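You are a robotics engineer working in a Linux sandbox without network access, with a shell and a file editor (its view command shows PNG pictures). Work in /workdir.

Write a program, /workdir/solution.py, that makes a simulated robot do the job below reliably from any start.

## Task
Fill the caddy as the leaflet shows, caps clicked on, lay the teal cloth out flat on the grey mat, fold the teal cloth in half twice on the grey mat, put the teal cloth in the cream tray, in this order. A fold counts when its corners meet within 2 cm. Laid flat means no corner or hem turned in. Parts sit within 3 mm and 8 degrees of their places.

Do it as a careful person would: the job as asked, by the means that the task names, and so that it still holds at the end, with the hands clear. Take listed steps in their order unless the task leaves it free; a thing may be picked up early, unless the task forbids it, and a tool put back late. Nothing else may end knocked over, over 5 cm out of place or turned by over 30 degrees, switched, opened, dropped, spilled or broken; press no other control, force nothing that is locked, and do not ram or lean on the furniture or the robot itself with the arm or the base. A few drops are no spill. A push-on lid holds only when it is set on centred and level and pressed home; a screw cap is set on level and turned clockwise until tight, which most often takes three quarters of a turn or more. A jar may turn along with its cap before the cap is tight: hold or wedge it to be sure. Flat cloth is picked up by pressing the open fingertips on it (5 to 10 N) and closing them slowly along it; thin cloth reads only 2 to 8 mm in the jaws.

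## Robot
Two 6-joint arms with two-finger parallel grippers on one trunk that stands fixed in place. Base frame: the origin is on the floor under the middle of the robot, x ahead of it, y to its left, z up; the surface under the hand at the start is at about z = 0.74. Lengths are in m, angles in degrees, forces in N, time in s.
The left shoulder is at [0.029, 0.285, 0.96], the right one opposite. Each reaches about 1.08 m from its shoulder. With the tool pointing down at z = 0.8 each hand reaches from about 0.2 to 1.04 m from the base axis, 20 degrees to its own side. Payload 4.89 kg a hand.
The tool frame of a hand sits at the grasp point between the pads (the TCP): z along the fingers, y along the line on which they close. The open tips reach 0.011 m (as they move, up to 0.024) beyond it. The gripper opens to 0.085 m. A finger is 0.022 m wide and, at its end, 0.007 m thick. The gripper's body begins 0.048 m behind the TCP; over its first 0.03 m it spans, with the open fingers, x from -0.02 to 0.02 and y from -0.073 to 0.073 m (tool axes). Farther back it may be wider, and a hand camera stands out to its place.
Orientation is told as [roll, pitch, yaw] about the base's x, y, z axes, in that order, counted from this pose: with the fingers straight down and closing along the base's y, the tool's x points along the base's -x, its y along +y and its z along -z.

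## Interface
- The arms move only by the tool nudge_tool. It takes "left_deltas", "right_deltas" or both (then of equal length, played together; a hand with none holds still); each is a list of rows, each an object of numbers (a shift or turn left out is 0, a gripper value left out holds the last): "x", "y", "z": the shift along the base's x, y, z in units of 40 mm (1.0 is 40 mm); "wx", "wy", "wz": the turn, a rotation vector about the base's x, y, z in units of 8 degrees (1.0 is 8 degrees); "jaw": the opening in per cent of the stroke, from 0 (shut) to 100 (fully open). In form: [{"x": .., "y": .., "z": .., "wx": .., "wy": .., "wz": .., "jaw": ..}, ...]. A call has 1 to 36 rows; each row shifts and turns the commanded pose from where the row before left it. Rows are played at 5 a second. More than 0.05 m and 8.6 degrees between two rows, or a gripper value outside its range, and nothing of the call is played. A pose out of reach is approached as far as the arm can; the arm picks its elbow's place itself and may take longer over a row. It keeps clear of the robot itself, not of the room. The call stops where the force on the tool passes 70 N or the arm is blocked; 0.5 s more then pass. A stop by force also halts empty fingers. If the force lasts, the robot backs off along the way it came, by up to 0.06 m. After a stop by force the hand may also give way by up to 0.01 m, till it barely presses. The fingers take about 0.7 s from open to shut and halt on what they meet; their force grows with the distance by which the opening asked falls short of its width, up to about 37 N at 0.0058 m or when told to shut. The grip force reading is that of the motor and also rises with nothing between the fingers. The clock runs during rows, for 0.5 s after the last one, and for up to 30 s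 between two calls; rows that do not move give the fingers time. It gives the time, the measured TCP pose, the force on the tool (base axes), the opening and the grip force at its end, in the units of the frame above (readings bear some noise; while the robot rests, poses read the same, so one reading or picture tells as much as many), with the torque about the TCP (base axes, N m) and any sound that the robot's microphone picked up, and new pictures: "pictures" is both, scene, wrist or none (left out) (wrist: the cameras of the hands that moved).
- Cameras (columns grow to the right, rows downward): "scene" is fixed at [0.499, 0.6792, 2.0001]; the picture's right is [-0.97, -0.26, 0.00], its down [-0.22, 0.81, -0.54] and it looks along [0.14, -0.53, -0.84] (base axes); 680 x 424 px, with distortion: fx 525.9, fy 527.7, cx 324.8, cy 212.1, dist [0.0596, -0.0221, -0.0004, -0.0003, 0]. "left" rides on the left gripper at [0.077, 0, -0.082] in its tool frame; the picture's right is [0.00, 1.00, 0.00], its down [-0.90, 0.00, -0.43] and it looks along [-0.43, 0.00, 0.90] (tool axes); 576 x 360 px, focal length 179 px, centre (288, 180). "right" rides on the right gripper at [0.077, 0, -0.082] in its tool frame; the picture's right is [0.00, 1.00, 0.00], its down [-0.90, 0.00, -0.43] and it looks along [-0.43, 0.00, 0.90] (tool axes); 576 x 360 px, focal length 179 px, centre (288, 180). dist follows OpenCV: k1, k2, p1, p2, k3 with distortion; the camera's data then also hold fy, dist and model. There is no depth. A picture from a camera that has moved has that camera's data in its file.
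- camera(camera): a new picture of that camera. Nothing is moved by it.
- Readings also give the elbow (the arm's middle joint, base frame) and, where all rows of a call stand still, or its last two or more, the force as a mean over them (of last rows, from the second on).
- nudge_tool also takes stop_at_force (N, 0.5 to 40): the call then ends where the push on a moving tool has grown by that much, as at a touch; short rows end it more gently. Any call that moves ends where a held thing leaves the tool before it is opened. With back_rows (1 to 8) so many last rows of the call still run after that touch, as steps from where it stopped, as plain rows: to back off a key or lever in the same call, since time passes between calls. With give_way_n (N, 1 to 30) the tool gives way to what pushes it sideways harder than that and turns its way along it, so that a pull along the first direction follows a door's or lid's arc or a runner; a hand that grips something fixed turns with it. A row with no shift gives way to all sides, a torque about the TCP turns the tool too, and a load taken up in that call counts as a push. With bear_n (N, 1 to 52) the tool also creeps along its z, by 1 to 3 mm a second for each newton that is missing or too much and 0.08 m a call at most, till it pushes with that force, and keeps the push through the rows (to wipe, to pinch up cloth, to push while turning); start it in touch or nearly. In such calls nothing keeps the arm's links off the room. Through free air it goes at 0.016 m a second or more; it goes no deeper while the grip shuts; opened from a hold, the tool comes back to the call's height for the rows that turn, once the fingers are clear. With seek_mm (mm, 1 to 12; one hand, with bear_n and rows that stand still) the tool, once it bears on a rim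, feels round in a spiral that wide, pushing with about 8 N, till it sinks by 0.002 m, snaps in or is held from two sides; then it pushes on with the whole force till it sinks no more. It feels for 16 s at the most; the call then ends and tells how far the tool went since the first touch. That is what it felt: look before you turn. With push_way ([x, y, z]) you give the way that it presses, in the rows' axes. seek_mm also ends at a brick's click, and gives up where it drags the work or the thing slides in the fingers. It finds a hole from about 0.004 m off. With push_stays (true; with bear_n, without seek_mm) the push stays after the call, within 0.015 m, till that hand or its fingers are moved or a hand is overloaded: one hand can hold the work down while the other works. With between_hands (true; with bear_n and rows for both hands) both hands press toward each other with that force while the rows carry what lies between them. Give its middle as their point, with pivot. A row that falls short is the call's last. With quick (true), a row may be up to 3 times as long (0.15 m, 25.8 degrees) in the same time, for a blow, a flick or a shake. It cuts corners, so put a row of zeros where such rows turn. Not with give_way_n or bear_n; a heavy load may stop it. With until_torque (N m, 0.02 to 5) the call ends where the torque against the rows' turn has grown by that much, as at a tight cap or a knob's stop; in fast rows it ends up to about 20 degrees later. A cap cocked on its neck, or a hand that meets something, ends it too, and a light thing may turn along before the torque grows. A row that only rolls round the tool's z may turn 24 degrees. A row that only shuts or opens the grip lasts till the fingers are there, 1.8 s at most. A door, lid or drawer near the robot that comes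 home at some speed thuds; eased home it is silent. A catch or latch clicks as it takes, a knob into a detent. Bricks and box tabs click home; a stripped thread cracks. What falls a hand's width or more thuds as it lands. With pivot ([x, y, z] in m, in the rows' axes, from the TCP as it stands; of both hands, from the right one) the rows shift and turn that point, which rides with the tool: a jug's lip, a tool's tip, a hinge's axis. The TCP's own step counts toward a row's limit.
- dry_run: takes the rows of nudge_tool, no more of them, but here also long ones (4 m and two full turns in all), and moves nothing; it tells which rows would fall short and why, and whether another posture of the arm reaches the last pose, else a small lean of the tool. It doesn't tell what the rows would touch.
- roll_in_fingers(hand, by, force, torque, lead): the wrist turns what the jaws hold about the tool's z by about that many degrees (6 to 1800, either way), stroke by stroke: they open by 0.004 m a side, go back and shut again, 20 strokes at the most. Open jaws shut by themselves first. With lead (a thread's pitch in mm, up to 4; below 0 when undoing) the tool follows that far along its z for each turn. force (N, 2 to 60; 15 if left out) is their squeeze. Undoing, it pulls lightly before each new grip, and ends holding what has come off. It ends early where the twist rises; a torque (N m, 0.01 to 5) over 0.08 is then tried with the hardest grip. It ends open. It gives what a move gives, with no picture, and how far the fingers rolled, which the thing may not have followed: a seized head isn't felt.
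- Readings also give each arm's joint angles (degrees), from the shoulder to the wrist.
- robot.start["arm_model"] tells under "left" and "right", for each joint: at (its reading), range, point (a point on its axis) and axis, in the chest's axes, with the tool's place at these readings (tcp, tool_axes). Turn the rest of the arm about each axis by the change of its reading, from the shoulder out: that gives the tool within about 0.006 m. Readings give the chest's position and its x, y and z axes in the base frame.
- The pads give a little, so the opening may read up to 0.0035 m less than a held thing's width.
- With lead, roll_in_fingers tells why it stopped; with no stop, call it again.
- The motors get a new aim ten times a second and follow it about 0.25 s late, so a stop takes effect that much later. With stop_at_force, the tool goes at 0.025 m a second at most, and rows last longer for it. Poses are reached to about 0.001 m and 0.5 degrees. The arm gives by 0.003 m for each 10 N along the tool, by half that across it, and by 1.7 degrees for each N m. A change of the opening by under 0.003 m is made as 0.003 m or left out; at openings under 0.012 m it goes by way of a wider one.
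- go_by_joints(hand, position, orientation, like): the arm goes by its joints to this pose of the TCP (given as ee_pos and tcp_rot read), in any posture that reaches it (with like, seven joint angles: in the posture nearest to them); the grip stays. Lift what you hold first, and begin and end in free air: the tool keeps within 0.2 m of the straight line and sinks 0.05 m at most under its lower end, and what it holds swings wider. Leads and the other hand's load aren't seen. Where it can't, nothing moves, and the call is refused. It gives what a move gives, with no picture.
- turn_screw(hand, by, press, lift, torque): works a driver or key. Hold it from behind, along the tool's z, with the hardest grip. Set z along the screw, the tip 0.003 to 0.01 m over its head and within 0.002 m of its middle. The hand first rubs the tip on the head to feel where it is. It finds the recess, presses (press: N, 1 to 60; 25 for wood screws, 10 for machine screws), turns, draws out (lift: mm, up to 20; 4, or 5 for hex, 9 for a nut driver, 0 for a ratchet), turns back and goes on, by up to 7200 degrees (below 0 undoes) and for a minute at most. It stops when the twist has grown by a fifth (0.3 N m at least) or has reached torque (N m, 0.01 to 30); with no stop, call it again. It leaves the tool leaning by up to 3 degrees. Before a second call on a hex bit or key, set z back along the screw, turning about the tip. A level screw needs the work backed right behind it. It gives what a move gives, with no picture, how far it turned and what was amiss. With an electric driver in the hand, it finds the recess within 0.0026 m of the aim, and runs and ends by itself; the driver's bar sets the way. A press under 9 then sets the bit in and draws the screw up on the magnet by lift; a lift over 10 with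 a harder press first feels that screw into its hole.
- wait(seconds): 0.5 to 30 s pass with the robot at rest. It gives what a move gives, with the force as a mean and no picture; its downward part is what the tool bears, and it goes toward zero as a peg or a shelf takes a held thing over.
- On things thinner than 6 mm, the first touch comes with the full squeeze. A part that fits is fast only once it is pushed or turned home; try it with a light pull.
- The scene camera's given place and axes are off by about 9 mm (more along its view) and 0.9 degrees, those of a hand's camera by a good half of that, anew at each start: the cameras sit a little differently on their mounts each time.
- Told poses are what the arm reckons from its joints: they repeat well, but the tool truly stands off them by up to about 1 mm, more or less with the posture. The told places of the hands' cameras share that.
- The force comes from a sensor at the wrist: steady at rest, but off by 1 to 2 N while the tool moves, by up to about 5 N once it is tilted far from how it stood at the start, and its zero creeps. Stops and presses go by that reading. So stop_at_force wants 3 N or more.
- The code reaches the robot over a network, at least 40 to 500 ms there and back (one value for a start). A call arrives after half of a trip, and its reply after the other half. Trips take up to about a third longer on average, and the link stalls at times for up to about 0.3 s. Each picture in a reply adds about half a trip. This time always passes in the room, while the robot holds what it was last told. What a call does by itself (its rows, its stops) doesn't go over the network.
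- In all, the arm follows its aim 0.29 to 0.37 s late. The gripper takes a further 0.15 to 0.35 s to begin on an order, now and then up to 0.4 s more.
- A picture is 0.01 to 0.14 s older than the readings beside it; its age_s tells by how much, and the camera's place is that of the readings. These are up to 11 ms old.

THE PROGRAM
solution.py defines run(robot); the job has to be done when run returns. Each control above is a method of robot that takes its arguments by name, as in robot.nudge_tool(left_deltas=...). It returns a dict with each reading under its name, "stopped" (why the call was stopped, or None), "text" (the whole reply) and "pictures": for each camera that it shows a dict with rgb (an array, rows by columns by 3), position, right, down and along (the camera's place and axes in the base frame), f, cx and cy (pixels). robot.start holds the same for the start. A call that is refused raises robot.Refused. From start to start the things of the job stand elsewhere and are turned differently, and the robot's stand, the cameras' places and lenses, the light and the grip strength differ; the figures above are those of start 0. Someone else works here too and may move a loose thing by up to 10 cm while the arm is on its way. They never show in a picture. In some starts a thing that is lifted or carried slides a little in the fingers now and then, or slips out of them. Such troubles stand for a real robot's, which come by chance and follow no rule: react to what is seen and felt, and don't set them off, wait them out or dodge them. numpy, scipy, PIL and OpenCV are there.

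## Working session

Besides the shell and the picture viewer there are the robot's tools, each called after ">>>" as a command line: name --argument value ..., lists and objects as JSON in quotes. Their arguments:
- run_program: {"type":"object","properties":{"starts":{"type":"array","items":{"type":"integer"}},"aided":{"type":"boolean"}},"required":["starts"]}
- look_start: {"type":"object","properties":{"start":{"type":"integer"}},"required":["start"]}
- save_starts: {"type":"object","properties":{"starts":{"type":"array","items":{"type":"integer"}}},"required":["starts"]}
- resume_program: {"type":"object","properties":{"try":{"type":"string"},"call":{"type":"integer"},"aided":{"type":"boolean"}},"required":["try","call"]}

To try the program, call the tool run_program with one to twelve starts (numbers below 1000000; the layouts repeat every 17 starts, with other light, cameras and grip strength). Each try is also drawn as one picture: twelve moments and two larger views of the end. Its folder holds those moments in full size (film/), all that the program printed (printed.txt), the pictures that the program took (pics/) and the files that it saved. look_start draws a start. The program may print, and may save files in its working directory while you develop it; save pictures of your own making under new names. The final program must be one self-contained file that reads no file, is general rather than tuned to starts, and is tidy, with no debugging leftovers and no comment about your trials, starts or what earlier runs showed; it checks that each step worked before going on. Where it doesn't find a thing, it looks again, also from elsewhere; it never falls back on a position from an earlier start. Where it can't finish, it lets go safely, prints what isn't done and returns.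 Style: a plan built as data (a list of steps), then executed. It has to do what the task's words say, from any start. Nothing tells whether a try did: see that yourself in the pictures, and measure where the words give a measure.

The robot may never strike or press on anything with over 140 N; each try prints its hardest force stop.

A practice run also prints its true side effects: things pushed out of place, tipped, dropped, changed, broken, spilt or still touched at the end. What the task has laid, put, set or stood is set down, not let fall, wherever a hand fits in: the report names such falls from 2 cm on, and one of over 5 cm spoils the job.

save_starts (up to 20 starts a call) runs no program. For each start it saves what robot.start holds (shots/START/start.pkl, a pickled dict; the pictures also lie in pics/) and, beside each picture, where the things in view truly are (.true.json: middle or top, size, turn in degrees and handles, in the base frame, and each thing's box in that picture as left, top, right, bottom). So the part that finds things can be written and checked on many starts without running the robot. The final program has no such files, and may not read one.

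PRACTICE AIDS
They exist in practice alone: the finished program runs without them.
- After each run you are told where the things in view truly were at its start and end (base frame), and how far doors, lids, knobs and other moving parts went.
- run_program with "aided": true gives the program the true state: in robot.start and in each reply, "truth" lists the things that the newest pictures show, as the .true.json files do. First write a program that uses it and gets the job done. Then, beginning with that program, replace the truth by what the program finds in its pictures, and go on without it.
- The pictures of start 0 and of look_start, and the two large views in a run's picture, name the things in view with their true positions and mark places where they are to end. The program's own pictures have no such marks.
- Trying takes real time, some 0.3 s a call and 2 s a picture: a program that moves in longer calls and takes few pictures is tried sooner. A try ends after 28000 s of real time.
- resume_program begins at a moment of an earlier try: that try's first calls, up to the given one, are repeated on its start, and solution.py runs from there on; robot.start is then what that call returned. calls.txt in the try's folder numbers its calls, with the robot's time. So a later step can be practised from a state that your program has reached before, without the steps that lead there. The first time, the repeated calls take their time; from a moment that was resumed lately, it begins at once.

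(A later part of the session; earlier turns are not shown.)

```bash
cd /workdir; ls; ls dev; wc -l dev/*.py; cat mk.sh; cat dev/a_geom.py dev/b_view.py
```

```text
__pycache__
calls.py
dev
dev_025
lg.sh
lib.py
logs.py
mk.sh
mont.py
pics
runs
sheet.py
shots
solution.py
start0
t_cal.py
t_geo.py
t_parts.py
truth.py
v
a_geom.py
b_view.py
c_rig.py
d_parts.py
devlog.py
e1.py
e2.py
e_room.py
f_caddy.py
g_cloth.py
h_handle.py
i_spread.py
j_fold.py
lib0.py
x_c1.py
x_c2.py
x_c3.py
x_c4.py
x_c5.py
x_c6.py
x_c7.py
x_caddy.py
x_cal.py
x_f1.py
x_f2.py
x_f3.py
x_p1.py
x_s1.py
x_s2.py
x_util.py
   113 dev/a_geom.py
   238 dev/b_view.py
   118 dev/c_rig.py
   222 dev/d_parts.py
    66 dev/devlog.py
    18 dev/e1.py
    23 dev/e2.py
    82 dev/e_room.py
   211 dev/f_caddy.py
   122 dev/g_cloth.py
   114 dev/h_handle.py
   268 dev/i_spread.py
    66 dev/j_fold.py
    56 dev/lib0.py
    56 dev/x_c1.py
    24 dev/x_c2.py
    28 dev/x_c3.py
    36 dev/x_c4.py
    22 dev/x_c5.py
    15 dev/x_c6.py
    10 dev/x_c7.py
     9 dev/x_caddy.py
    18 dev/x_cal.py
    27 dev/x_f1.py
    16 dev/x_f2.py
    13 dev/x_f3.py
    11 dev/x_p1.py
    20 dev/x_s1.py
     8 dev/x_s2.py
    37 dev/x_util.py
  2067 total
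#!/bin/bash
# usage: mk.sh main-file...   (development build with logging)
cd /workdir; cat dev/[a-m]_*.py > lib.py; cat lib.py "$@" dev/devlog.py > solution.py; python3 -m py_compile solution.py
printf 'def note(*a): print(*a)\ndef keep(n,i): cv2.imwrite("/workdir/v/k_"+n+".png",i)\n' >> lib.py
"""Fills the cleaning caddy, then spreads the teal cloth, folds it twice and puts it in the tray."""
from collections import namedtuple

import cv2
import numpy as np
from scipy import ndimage
from scipy.optimize import least_squares
from scipy.spatial.transform import Rotation

HANDS = ("left", "right")
OTHER = {"left": "right", "right": "left"}
SIDE = {"left": 1.0, "right": -1.0}
UP = np.array([0.0, 0.0, 1.0])
FINGERS_DOWN = np.diag([-1.0, 1.0, -1.0])
STROKE = 0.085

TABLE_Z = 0.74
MAT_SIDE, MAT_Z = 0.38, TABLE_Z + 0.002


class Failed(Exception):
    """A step can't be finished."""


# ---------------------------------------------------------------- geometry

def unit(v):
    return np.asarray(v, float) / max(np.linalg.norm(v), 1e-12)


def dist(a, b):
    return float(np.linalg.norm(np.subtract(a, b)))


def at(xy, z):
    return np.array([xy[0], xy[1], z], float)


def heading(degrees):
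    return np.array([np.cos(np.radians(degrees)), np.sin(np.radians(degrees))])


def frame(degrees):
    return np.column_stack([heading(degrees), heading(degrees + 90)])


def bearing(v):
    return float(np.degrees(np.arctan2(v[1], v[0])))


def wrap(degrees, period=360.0):
    return (degrees + period / 2) % period - period / 2


def across(v):
    return np.array([-v[1], v[0]])


def turn(rotvec_degrees):
    return Rotation.from_rotvec(rotvec_degrees, degrees=True).as_matrix()


def rotvec(matrix):
    return Rotation.from_matrix(matrix).as_rotvec(degrees=True)


def down(yaw=0.0, lean=(0.0, 0.0)):
    """Tool axes with the fingers down; lean is the way they point off plumb, its length in degrees."""
    return turn([lean[1], -lean[0], 0.0]) @ turn(yaw * UP) @ FINGERS_DOWN


def tip_reach(gap):
    """How far the finger tips stand beyond the TCP at this opening."""
    link = 0.0572
    return 0.024 - link + np.sqrt(link ** 2 - (gap / 2 - 0.005) ** 2)


class ArmModel:
    """Kinematics of one arm, to tell beforehand which poses it reaches."""

    def __init__(self, model, chest_position, chest_axes):
        chest = np.array(chest_axes, float).T
        self.used = [i for i, axis in enumerate(model["axis"]) if np.any(axis)]
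        self.zero = np.array(model["at"])[self.used]
        self.range = np.array(model["range"])[self.used]
        self.points = np.array(model["point"])[self.used] @ chest.T + chest_position
        self.axes = np.array(model["axis"])[self.used] @ chest.T
        self.tcp = chest @ model["tcp"] + chest_position
        self.tool = chest @ np.array(model["tool_axes"]).T

    def forward(self, joints):
        rotation, shift, axes, points = np.eye(3), np.zeros(3), [], []
        for step, axis, point in zip(turn(self.axes * (joints - self.zero)[:, None]), self.axes, self.points):
            axes.append(rotation @ axis)
            points.append(rotation @ point + shift)
            shift = shift + rotation @ (point - step @ point)
            rotation = rotation @ step
        return rotation @ self.tcp + shift, rotation @ self.tool, np.array(axes), np.array(points)

    def solve(self, position, axes, joints):
        """Joint angles for the pose, near the given ones; None if it is out of easy reach."""
        for _ in range(40):
            tcp, tool, joint_axes, points = self.forward(joints)
            error = np.r_[position - tcp, 0.3 * np.radians(rotvec(axes @ tool.T))]
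            if np.linalg.norm(error) < 3e-4:
                within = np.all((joints > self.range[:, 0] + 3) & (joints < self.range[:, 1] - 3))
                return joints if within and joints[2] > 16 and 20 < joints[4] < 160 else None
            jacobian = np.vstack([np.cross(joint_axes, tcp - points).T, 0.3 * joint_axes.T])
            step = np.degrees(np.linalg.solve(jacobian.T @ jacobian + 1e-4 * np.eye(6), jacobian.T @ error))
            joints = joints + step * min(1.0, 20 / np.abs(step).max())
        return None


# ---------------------------------------------------------------- pictures

MAT_GREY = np.array([160.0, 162.0, 166.0])
# Hue, half its range, and the saturation from which it counts.
HUES = {"red": (0, 12, 0.5), "orange": (24, 12, 0.58), "yellow": (50, 15, 0.48), "green": (128, 32, 0.3),
        "teal": (183, 13, 0.26), "blue": (222, 20, 0.36), "purple": (278, 32, 0.3)}


def ramp(value, zero, one):
    return np.clip((value - zero) / (one - zero), 0, 1)


def disc(radius):
    y, x = np.mgrid[-int(radius):int(radius) + 1, -int(radius):int(radius) + 1]
    return (np.hypot(x, y) <= radius).astype(np.uint8)


class Camera:
    """What has been learnt of a camera: how it really sits on its mount, and its colour cast."""

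    def __init__(self):
        self.mount = np.zeros(6)
        self.gain = np.ones(3)


class View:
    """One picture, with the means to go between its pixels and the base frame."""

    def __init__(self, picture, camera, gap=None):
        self.raw = np.asarray(picture["rgb"], np.float32)
        self.camera = camera
        self.told_axes = Rotation.from_matrix(
            np.column_stack([picture["right"], picture["down"], picture["along"]])).as_matrix()
        self.told_origin = np.array(picture["position"], float)
        self.focal = np.array([picture["f"], picture.get("fy", picture["f"])])
        self.centre = np.array([picture["cx"], picture["cy"]]) - 0.5
        self.radial = np.asarray(picture.get("dist", np.zeros(5)))[:2]
        self.gap = gap
        self.clear = np.ones(self.raw.shape[:2], np.float32)
        self.refresh()

    def refresh(self):
        self.axes, self.origin = self.pose(self.camera.mount)
        self.rgb = self.raw * self.camera.gain.astype(np.float32)
        self.colours = {}
        if self.gap is not None:
            self.hide_gripper(self.gap)

    def pose(self, mount):
        return self.told_axes @ turn(mount[3:]), self.told_origin + self.told_axes @ mount[:3]

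    def hide_gripper(self, gap):
        """Marks the pixels that a hand's own gripper may cover."""
        to_camera = np.array([[0.0, 1.0, 0.0], [-0.903, 0.0, -0.43], [-0.43, 0.0, 0.903]])
        half, tip, mount = gap / 2, tip_reach(gap), self.camera.mount
        boxes = [((-0.022, 0.022), (-0.04, 0.04), (-0.075, -0.046))]
        for s in (-1, 1):
            boxes.append(((-0.011, 0.011), (s * half, s * (half + 0.007)), (tip - 0.04, tip - 0.003)))
            boxes.append(((-0.008, 0.008), (s * half, s * (half + 0.014)), (tip - 0.04, tip - 0.012)))
            boxes.append(((-0.014, 0.014), (s * 0.7 * half, s * (half + 0.028)), (-0.06, tip - 0.041)))
        covered = np.zeros(self.raw.shape[:2], np.uint8)
        for box in boxes:
            corners = np.array(np.meshgrid(*box)).reshape(3, -1).T
            q = ((corners - [0.077, 0.0, -0.082]) @ to_camera.T - mount[:3]) @ turn(mount[3:])
            pixels = q[:, :2] / q[:, 2:] * self.focal + self.centre
            cv2.fillConvexPoly(covered, cv2.convexHull(np.round(pixels).astype(np.int32)), 1)
        self.clear = 1 - cv2.dilate(covered, disc(3 if mount.any() else 18)).astype(np.float32)

    def colour(self, name):
        """How surely each pixel has this colour, from 0 to 1."""
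        if name not in self.colours:
            hue, saturation, value = cv2.split(cv2.cvtColor(cv2.GaussianBlur(self.rgb, (0, 0), 0.5), cv2.COLOR_RGB2HSV))
            if name == "pale":
                likeness = ramp(saturation, 0.26, 0.14) * ramp(value, 70, 100)
            elif name == "wood":
                likeness = ramp(np.abs(wrap(hue - 18)), 25, 15) * ramp(saturation, 0.18, 0.26) * ramp(value, 35, 55)
            elif name == "edge":
                likeness = ramp(cv2.morphologyEx(np.log(value * (1 - saturation) + 10), cv2.MORPH_GRADIENT, disc(1)), 0.04, 0.2)
            else:
                middle, width, least = HUES[name]
                likeness = (ramp(np.abs(wrap(hue - middle)), 1.3 * width, 0.7 * width)
                            * ramp(saturation, least - 0.09, least + 0.09) * ramp(saturation * value, 8, 20))
            self.colours[name] = likeness.astype(np.float32)
        return self.colours[name]

    def project(self, points, mount=None):
        axes, origin = (self.axes, self.origin) if mount is None else self.pose(mount)
        q = (np.asarray(points) - origin) @ axes
        flat = q[..., :2] / np.maximum(q[..., 2:], 1e-4)
        r2 = np.minimum((flat ** 2).sum(-1, keepdims=True), 1.5)
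        return flat * (1 + self.radial[0] * r2 + self.radial[1] * r2 ** 2) * self.focal + self.centre

    def rays(self, pixels, mount=None):
        axes = self.axes if mount is None else self.pose(mount)[0]
        flat = (np.asarray(pixels, float) - self.centre) / self.focal
        r2 = (flat ** 2).sum(-1, keepdims=True)
        flat = flat / (1 + self.radial[0] * r2 + self.radial[1] * r2 ** 2)
        return np.concatenate([flat, np.ones_like(r2)], -1) @ axes.T

    def on_plane(self, pixels, z, mount=None):
        origin = self.origin if mount is None else self.pose(mount)[1]
        rays = self.rays(pixels, mount)
        return (origin + rays * (z - origin[2]) / np.minimum(rays[..., 2:], -1e-6))[..., :2]

    def sample(self, pixels, image=None):
        """The image (the colours, if none is given) at these pixels; zero outside the picture."""
        image = self.rgb if image is None else image
        flat = np.clip(pixels, -9, 9999).reshape(-1, 2).astype(np.float32)
        padded = np.pad(flat, ((0, -len(flat) % 1024), (0, 0))).reshape(-1, 1024, 2)
        values = cv2.remap(image, padded, None, cv2.INTER_LINEAR)
        return values.reshape(-1, *image.shape[2:])[:len(flat)].reshape(pixels.shape[:-1] + image.shape[2:])

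    def sees(self, pixels):
        return self.sample(pixels, self.clear) > 0.99


class Grid:
    """A rectangle of the table as a raster: rows run along x, columns along y."""

    def __init__(self, low, high, cell):
        self.low, self.cell = np.array(low, float), cell
        self.xy = np.stack(np.meshgrid(np.arange(low[0], high[0], cell), np.arange(low[1], high[1], cell),
                                       indexing="ij"), -1)

    def pixels(self, view, z):
        return view.project(lifted(self.xy, z))

    def best(self, score):
        return self.xy[np.unravel_index(np.argmax(score), score.shape)].copy()

    def index(self, xy):
        return (np.asarray(xy) - self.low) / self.cell

    def read(self, image, xy):
        return ndimage.map_coordinates(np.asarray(image, np.float32), np.moveaxis(self.index(xy), -1, 0), order=1)


def lifted(xy, z):
    return np.concatenate([xy, np.broadcast_to(z, xy.shape[:-1])[..., None]], -1)


def square_outline(centre, yaw, side, count, margin):
    """Points along the four sides of a square, and the outward direction at each."""
    normals = np.repeat([heading(yaw + 90 * k) for k in range(4)], count, 0)
    along = np.tile(np.linspace(-1, 1, count) * (side / 2 - margin), 4)[:, None]
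    return centre + normals * side / 2 + along * normals[:, ::-1] * [-1, 1], normals


def square_search(grid, image, side, band):
    """Centre, yaw and contrast of the square that is highest in the image just inside its edge, against outside."""
    reach = int(0.75 * side / grid.cell) + int(band / grid.cell) + 1
    offsets = np.stack(np.mgrid[-reach:reach + 1, -reach:reach + 1], -1) * grid.cell
    found = []
    for yaw in np.arange(-45, 45, 3.0):
        edge = np.maximum(np.abs(offsets @ heading(yaw)), np.abs(offsets @ heading(yaw + 90))) - side / 2
        inside, outside = (edge < 0) & (edge > -band), (edge > 0) & (edge < band)
        kernel = (inside / inside.sum() - outside / outside.sum()).astype(np.float32)
        score = cv2.filter2D(image.astype(np.float32), -1, kernel, borderType=cv2.BORDER_CONSTANT)
        found.append((score.max(), yaw, grid.best(score)))
    contrast, yaw, centre = max(found, key=lambda f: f[0])
    return centre, yaw, contrast


def edge_pixels(view, image, points, normals, reach):
    """Where the image falls most steeply on the way outward through each point: pixels, and by how much it falls."""
    start = view.project(points)
    way = view.project(points + normals * 1e-3) - start
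    span = np.clip(np.linalg.norm(way, axis=-1, keepdims=True) * reach / 1e-3, 2.0, 25.0)
    way = way / np.maximum(np.linalg.norm(way, axis=-1, keepdims=True), 1e-9)
    pixels = start[:, None] + (np.linspace(-1, 1, 41) * span)[..., None] * way[:, None]
    fall = view.sample(pixels - 0.8 * way[:, None], image) - view.sample(pixels + 0.8 * way[:, None], image)
    top = fall.max(1, keepdims=True)
    peak = np.argmax(fall, 1)
    close = np.abs(np.arange(41) - peak[:, None]) * span / 20 < 1.8
    weight = np.clip(fall - 0.6 * top, 0, None) * close + 1e-9
    found = (pixels * weight[..., None]).sum(1) / weight.sum(1, keepdims=True)
    seen = view.sees(found - 3 * way) & view.sees(found + 3 * way) & (peak > 0) & (peak < 40)
    return found, np.where(seen, top[:, 0], 0.0), way


def warmth(rgb):
    return (rgb[..., 0] - rgb[..., 2]) / (rgb[..., 0] + rgb[..., 2] + 10)


Square = namedtuple("Square", "centre yaw")


def find_mat(views):
    """The grey mat, roughly: a square of its size that is paler and cooler than the wood around it."""
    grid = Grid((0.1, -0.9), (1.4, 0.9), 0.005)
    total, count = 0.0, 0.0
    for view in views:
        pixels = grid.pixels(view, MAT_Z)
        rgb, seen = view.sample(pixels), view.sees(pixels)
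        wood = np.clip((warmth(rgb) - 0.08) / 0.08, 0, 1)
        pale = np.clip((rgb.min(-1) - 90) / 30, 0, 1) * (1 - wood)
        total, count = total + (pale - wood) * seen, count + seen
    centre, yaw, contrast = square_search(grid, total / np.maximum(count, 1), MAT_SIDE, 0.025)
    return Square(centre, yaw) if contrast > 0.7 else None


def calibrate(camera, views, mat):
    """Fits the camera's mount and the mat's place to the mat's edges in several views; None if they don't agree."""
    values = np.r_[camera.mount, mat.centre, mat.yaw, MAT_SIDE]
    spread = np.r_[[0.006] * 3, [0.8] * 3]
    for reach, tolerance in ((0.03, 3.0), (0.012, 0.7), (0.004, 0.3), (0.003, 0.2)):
        points, normals = square_outline(values[6:8], values[8], values[9], 60, 0.025)
        sides, edges = np.repeat(np.arange(4), 60), []
        for view in views:
            found, fall, way = edge_pixels(view, view.rgb[..., 2].copy(), lifted(points, MAT_Z), lifted(normals, 0), reach)
            inner, outer = view.sample(found - 3 * way), view.sample(found + 3 * way)
            good = (fall > 20) & (warmth(outer) - warmth(inner) > 0.1) & (inner.min(1) > 90)
            size = np.linalg.norm(view.on_plane(found + way, MAT_Z) - view.on_plane(found, MAT_Z), axis=1)
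            edges.append((view, found[good], sides[good], size[good]))

        def misfit(v):
            outward = np.array([heading(v[8] + 90 * k) for k in range(4)])
            off = [(((view.on_plane(found, MAT_Z, v[:6]) - v[6:8]) * outward[side]).sum(1) - v[9] / 2) / size
                   for view, found, side, size in edges]
            return np.concatenate(off + [0.2 * v[:6] / spread, [0.2 * (v[9] - MAT_SIDE) / 0.001]])

        fit = least_squares(misfit, values, loss="cauchy", f_scale=tolerance, x_scale=np.r_[spread, 0.01, 0.01, 1, 0.01])
        values = fit.x
        camera.mount = values[:6]
        for view in views:
            view.refresh()
    if np.sum(np.abs(fit.fun) < 0.4) < 80 * len(views):
        camera.mount = np.zeros(6)
        return None
    inside = lifted(square_outline(values[6:8], values[8], 0.6 * MAT_SIDE, 30, 0)[0], MAT_Z)
    greys = np.vstack([v.sample(v.project(inside), v.raw)[v.sees(v.project(inside))] for v in views])
    camera.gain = MAT_GREY / np.median(greys, 0)
    for view in views:
        view.refresh()
    calibrate.fit = fit  #DEV
    return Square(values[6:8], values[8])
```

```bash
cd /workdir; cat dev/c_rig.py dev/g_cloth.py
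```

```text
# ---------------------------------------------------------------- moving the arms

Pose = namedtuple("Pose", "position axes gap", defaults=(None, None))
ROW_SHIFT, ROW_TURN, MOST_ROWS = 0.04, 8.0, 36


class Rig:
    """The robot, driven by absolute poses."""

    def __init__(self, robot):
        self.robot = robot
        self.reply = robot.start
        self.cameras = {name: Camera() for name in HANDS + ("scene",)}
        self.models = {hand: ArmModel(robot.start["arm_model"][hand], robot.start["chest position"],
                                      robot.start["chest axes"]) for hand in HANDS}

    def position(self, hand):
        return np.array(self.reply[hand + "_ee_pos"], float)

    def axes(self, hand):
        return Rotation.from_euler("xyz", self.reply[hand + "_tcp_rot"], degrees=True).as_matrix() @ FINGERS_DOWN

    def gap(self, hand):
        return self.reply[hand + "_finger_gap"]

    def force(self, hand):
        return np.array(self.reply.get(hand + "_mean force", self.reply[hand + "_contact_force"]), float)

    def reaches(self, hand, position, axes):
        model = self.models[hand]
        return model.solve(np.asarray(position), axes, model.zero) is not None

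    def leaning(self, hand, positions, axes, level=False):
        """The axes, leant away from the shoulder no more than it takes to reach all the positions.

        With level, both finger tips stay equally high."""
        positions = np.atleast_2d(positions)
        hinge = at(-across(unit(positions.mean(0)[:2] - self.models[hand].points[0, :2])), 0)
        if level:
            hinge = axes[:, 1] * np.sign(hinge @ axes[:, 1])
        for degrees in range(0, 56, 5):
            leant = turn(hinge * degrees) @ axes
            if all(self.reaches(hand, p, leant) for p in positions):
                return leant
        return self.leaning(hand, positions, axes) if level else leant

    def yaw(self, hand):
        return wrap(bearing(self.axes(hand)[:, 1]) - 90)

    def rows(self, paths, step, still):
        """Rows that take each hand through its poses; the hands pass their n-th poses together."""
        now = {hand: Pose(self.position(hand), self.axes(hand), self.gap(hand)) for hand in paths}
        rows = {hand: [] for hand in paths}
        for k in range(max(map(len, paths.values()))):
            legs = {}
            for hand, path in paths.items():
                goal, here = path[min(k, len(path) - 1)], now[hand]
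                now[hand] = Pose(*(old if new is None else new for old, new in zip(here, goal)))
                legs[hand] = (now[hand].position - here.position, self.twist(here.axes, now[hand].axes), goal.gap)
            count = max(1, *(int(np.ceil(max(np.linalg.norm(shift) / step, np.linalg.norm(twist) / ROW_TURN) - 1e-6))
                             for shift, twist, _ in legs.values()))
            for hand, (shift, twist, gap) in legs.items():
                row = dict(zip(("x", "y", "z", "wx", "wy", "wz"),
                               (np.r_[shift / ROW_SHIFT, twist / ROW_TURN] / count).tolist()))
                if gap is not None:
                    row["jaw"] = float(np.clip(100 * gap / STROKE, 0, 100))
                rows[hand] += [dict(row) for _ in range(count)]
        return {hand: rows[hand] + [{} for _ in range(still)] for hand in paths}

    @staticmethod
    def twist(start, goal):
        """The turn between two tool attitudes that doesn't pass the end of the wrist's range."""
        vector = rotvec(goal @ start.T)
        change = bearing(-goal[:, 0]) - bearing(-start[:, 0])
        if abs(change) > 170 and change * vector[2] < 0 and np.linalg.norm(vector) > 90:
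            return vector - 360 * unit(vector)
        return vector

    def play(self, rows, **options):
        count = len(next(iter(rows.values())))
        for first in range(0, count, MOST_ROWS):
            part = {hand + "_deltas": own[first:first + MOST_ROWS] for hand, own in rows.items()}
            self.reply = self.robot.nudge_tool(**part, **options)
            if self.reply["stopped"] or "out of reach" in self.reply["text"]:
                return False
        return True

    def move(self, step=ROW_SHIFT, still=0, options=None, **paths):
        """Moves hands through poses (one or a list each); False if the robot stopped on the way."""
        paths = {hand: [path] if isinstance(path, Pose) else path for hand, path in paths.items()}
        return self.play(self.rows(paths, step, still), **(options or {}))

    def go(self, hand, *poses, step=ROW_SHIFT, still=0, **options):
        return self.move(step, still, options, **{hand: list(poses)})

    def felt_leave(self):
        return "left the tool" in (self.reply["stopped"] or "")

    def shift(self, step=ROW_SHIFT, still=0, **poses):
        """Moves hands to one pose each, also past a stop for something that left the fingers."""
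        for _ in range(4):
            arrived = self.move(step, still, **poses)
            if arrived or not self.felt_leave():
                return arrived
        return False

    def set_gap(self, **gaps):
        rows = {hand: [{"jaw": float(np.clip(100 * gap / STROKE, 0, 100))}] for hand, gap in gaps.items()}
        if not self.play(rows):
            self.play(rows)

    def view(self, name, picture):
        return View(picture, self.cameras[name], self.gap(name) if name in HANDS else None)

    def look(self, name):
        return self.view(name, self.robot.camera(camera=name)["pictures"][name])


# ---------------------------------------------------------------- seeing the cloth

CLOTH_SIDE = 0.295
CLOTH_Z = MAT_Z + 0.001
Tip = namedtuple("Tip", "xy inward angle hems")


class Outline:
    """The cloth's silhouette on the table, as a closed line of evenly spaced points."""
    STEP = 0.002

    def __init__(self, grid, mask):
        self.grid, self.mask = grid, mask
        self.area = mask.sum() * grid.cell ** 2
        self.centre = grid.xy[mask].mean(0)
        line = max(cv2.findContours(mask.astype(np.uint8), cv2.RETR_EXTERNAL, cv2.CHAIN_APPROX_NONE)[0], key=len)
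        line = ndimage.gaussian_filter1d(grid.low + line[:, 0, ::-1] * grid.cell, 1.0, axis=0, mode="wrap")
        if cv2.contourArea(line.astype(np.float32), oriented=True) < 0:
            line = line[::-1]
        way = np.r_[0, np.cumsum(np.linalg.norm(np.diff(line, axis=0), axis=1))]
        self.points = np.column_stack([np.interp(np.arange(0, way[-1], self.STEP), way, line[:, k]) for k in (0, 1)])

    def along(self, index, length):
        return self.points[(index + int(round(length / self.STEP))) % len(self.points)]

    def tip(self, index, length=0.03):
        xy = self.points[index]
        hems = [unit(self.along(index, s * length) - self.along(index, s * 0.004)) for s in (1, -1)]
        angle = (bearing(hems[1]) - bearing(hems[0])) % 360
        return Tip(xy, heading(bearing(hems[0]) + angle / 2), angle, hems)

    def end(self, way, slack=0.02):
        """The sharpest point among those that lie farthest this way."""
        reach = self.points @ way
        near = np.flatnonzero(reach > reach.max() - slack)
        return self.tip(min(near, key=lambda k: self.tip(k, 0.016).angle - 1500 * reach[k]))

    def corners(self):
        """The points at which the outline turns by about a right angle."""
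        angles = np.array([self.tip(k, 0.024).angle for k in range(len(self.points))])
        sharpest = angles == ndimage.minimum_filter1d(angles, 25, mode="wrap")
        return [self.tip(k, 0.05) for k in np.flatnonzero(sharpest & (angles < 125))]

    def depth(self, xy):
        """How far these points lie inside the outline; below zero, outside."""
        xy = np.atleast_2d(xy)
        away = np.linalg.norm(xy[:, None] - self.points, axis=-1).min(1)
        return np.where(self.grid.read(self.mask, xy) > 0.5, away, -away)

    def edge(self, start, way):
        """Where a ray from inside leaves the cloth."""
        ray = start + np.arange(0, 0.3, 0.0002)[:, None] * way
        return ray[np.argmax(self.grid.read(self.mask, ray) < 0.5)]

    def yaw(self, about=0.0):
        return about + wrap(cv2.minAreaRect((self.points * 1000).astype(np.float32))[2] - about, 90)


class Quad:
    """Four straight hems fitted to an outline. Its own axes u (ahead) and v (left) run from -1 to 1."""
    SIGNS = ((1, 1), (-1, 1), (-1, -1), (1, -1))

    def __init__(self, outline, about=0.0):
        axes = frame(outline.yaw(about))
        ends = [np.argmax(outline.points @ (axes @ signs)) for signs in self.SIGNS]
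        lines = []
        for first, last in zip(ends, np.roll(ends, -1)):
            hem = np.roll(outline.points, -first, 0)[:max((last - first) % len(outline.points), 8)]
            hem = hem[len(hem) // 8:len(hem) - len(hem) // 8]
            line = cv2.fitLine((hem * 1000).astype(np.float32), cv2.DIST_HUBER, 1.5, 0.01, 0.01).ravel().astype(float)
            lines.append((across(line[:2]), across(line[:2]) @ line[2:] / 1000))
        self.corners = np.array([np.linalg.lstsq([a[0], b[0]], [a[1], b[1]], rcond=None)[0]
                                 for a, b in zip(lines[-1:] + lines, lines)])
        self.centre = self.corners.mean(0)
        self.length = (dist(self.point(1, 1), self.point(-1, 1)) + dist(self.point(1, -1), self.point(-1, -1))) / 2
        self.width = (dist(self.point(1, 1), self.point(1, -1)) + dist(self.point(-1, 1), self.point(-1, -1))) / 2
        self.sides = np.linalg.norm(self.corners - np.roll(self.corners, -1, 0), axis=1)
        self.yaw = bearing(self.point(1, 0) - self.point(-1, 0))
        self.skew = abs(wrap(bearing(self.point(0, 1) - self.point(0, -1)) - self.yaw - 90))
        border = np.vstack([np.linspace(a, b, 40) for a, b in zip(self.corners, np.roll(self.corners, -1, 0))])
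        self.ragged = np.abs(outline.depth(border)).max()

    def point(self, u, v):
        return sum((1 + u * su) * (1 + v * sv) / 4 * corner for (su, sv), corner in zip(self.SIGNS, self.corners))


def see_cloth(views, grid):
    """The outline of the largest teal patch, or None."""
    mask = (overhead(views, grid, "teal", CLOTH_Z) > 0.5).astype(np.uint8)
    mask = cv2.morphologyEx(cv2.morphologyEx(mask, cv2.MORPH_OPEN, disc(1.5)), cv2.MORPH_CLOSE, disc(0.003 / grid.cell))
    labels, _ = ndimage.label(mask)
    mask = ndimage.binary_fill_holes(labels == 1 + np.argmax(np.bincount(labels.ravel(), minlength=2)[1:]))
    outline = Outline(grid, mask) if mask.sum() * grid.cell ** 2 > 0.001 else None
    if outline: outline.views = views  #DEV
    return outline


def around(xy, reach=0.3):
    return Grid(xy - reach, xy + reach, 0.001)


def show(name, outline, marks=(), middle=None, reach=0.23):  #DEV
    middle = outline.centre if middle is None else middle  #DEV
    grid = Grid(middle - reach, middle + reach, reach / 200)  #DEV
    total, count = 0, 0  #DEV
    for view in outline.views:  #DEV
        pixels = grid.pixels(view, CLOTH_Z); w = view.sees(pixels)[..., None] + 1e-3 * view.sample(pixels, np.ones_like(view.clear))[..., None]  #DEV
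        total, count = total + view.sample(pixels) * w, count + w  #DEV
    image = np.clip(total / (count + 1e-9), 0, 255).astype(np.uint8)[:400, :400][::-1, ::-1, ::-1].copy()  #DEV
    dot = lambda xy: tuple(399 - int(v) for v in np.round(grid.index(xy))[::-1])  #DEV
    for p in outline.points[::3]: cv2.circle(image, dot(p), 0, (0, 255, 255))  #DEV
    for p in marks: cv2.circle(image, dot(p), 3, (0, 0, 255), -1)  #DEV
    t = getattr(globals().get('SPY'), 'truth', {}).get('teal cloth')  #DEV
    for k, p in enumerate(t['own_corners'] if t else []):  #DEV
        cv2.circle(image, dot(p[:2]), 4, (255, 0, 255), 1); cv2.putText(image, str(k), dot(np.array(p[:2]) + [0, .008]), 0, .4, (255, 0, 255))  #DEV
    if t:  #DEV
        c = np.array(t['own_corners']); d = [int(1000 * dist(c[i], c[j])) for i, j in ((0, 1), (1, 2), (2, 3), (3, 0), (0, 2), (1, 3))]  #DEV
        cv2.putText(image, f"{t['lies_open']} {d}", (2, 394), 0, .5, (255, 255, 0), 1)  #DEV
        note('TRUE', name, round(outline.area, 4), t['lies_open'], d, np.round((c[:, 2] - MAT_Z) * 1000).astype(int), t['top_z'])  #DEV
    keep(name, image)  #DEV
```

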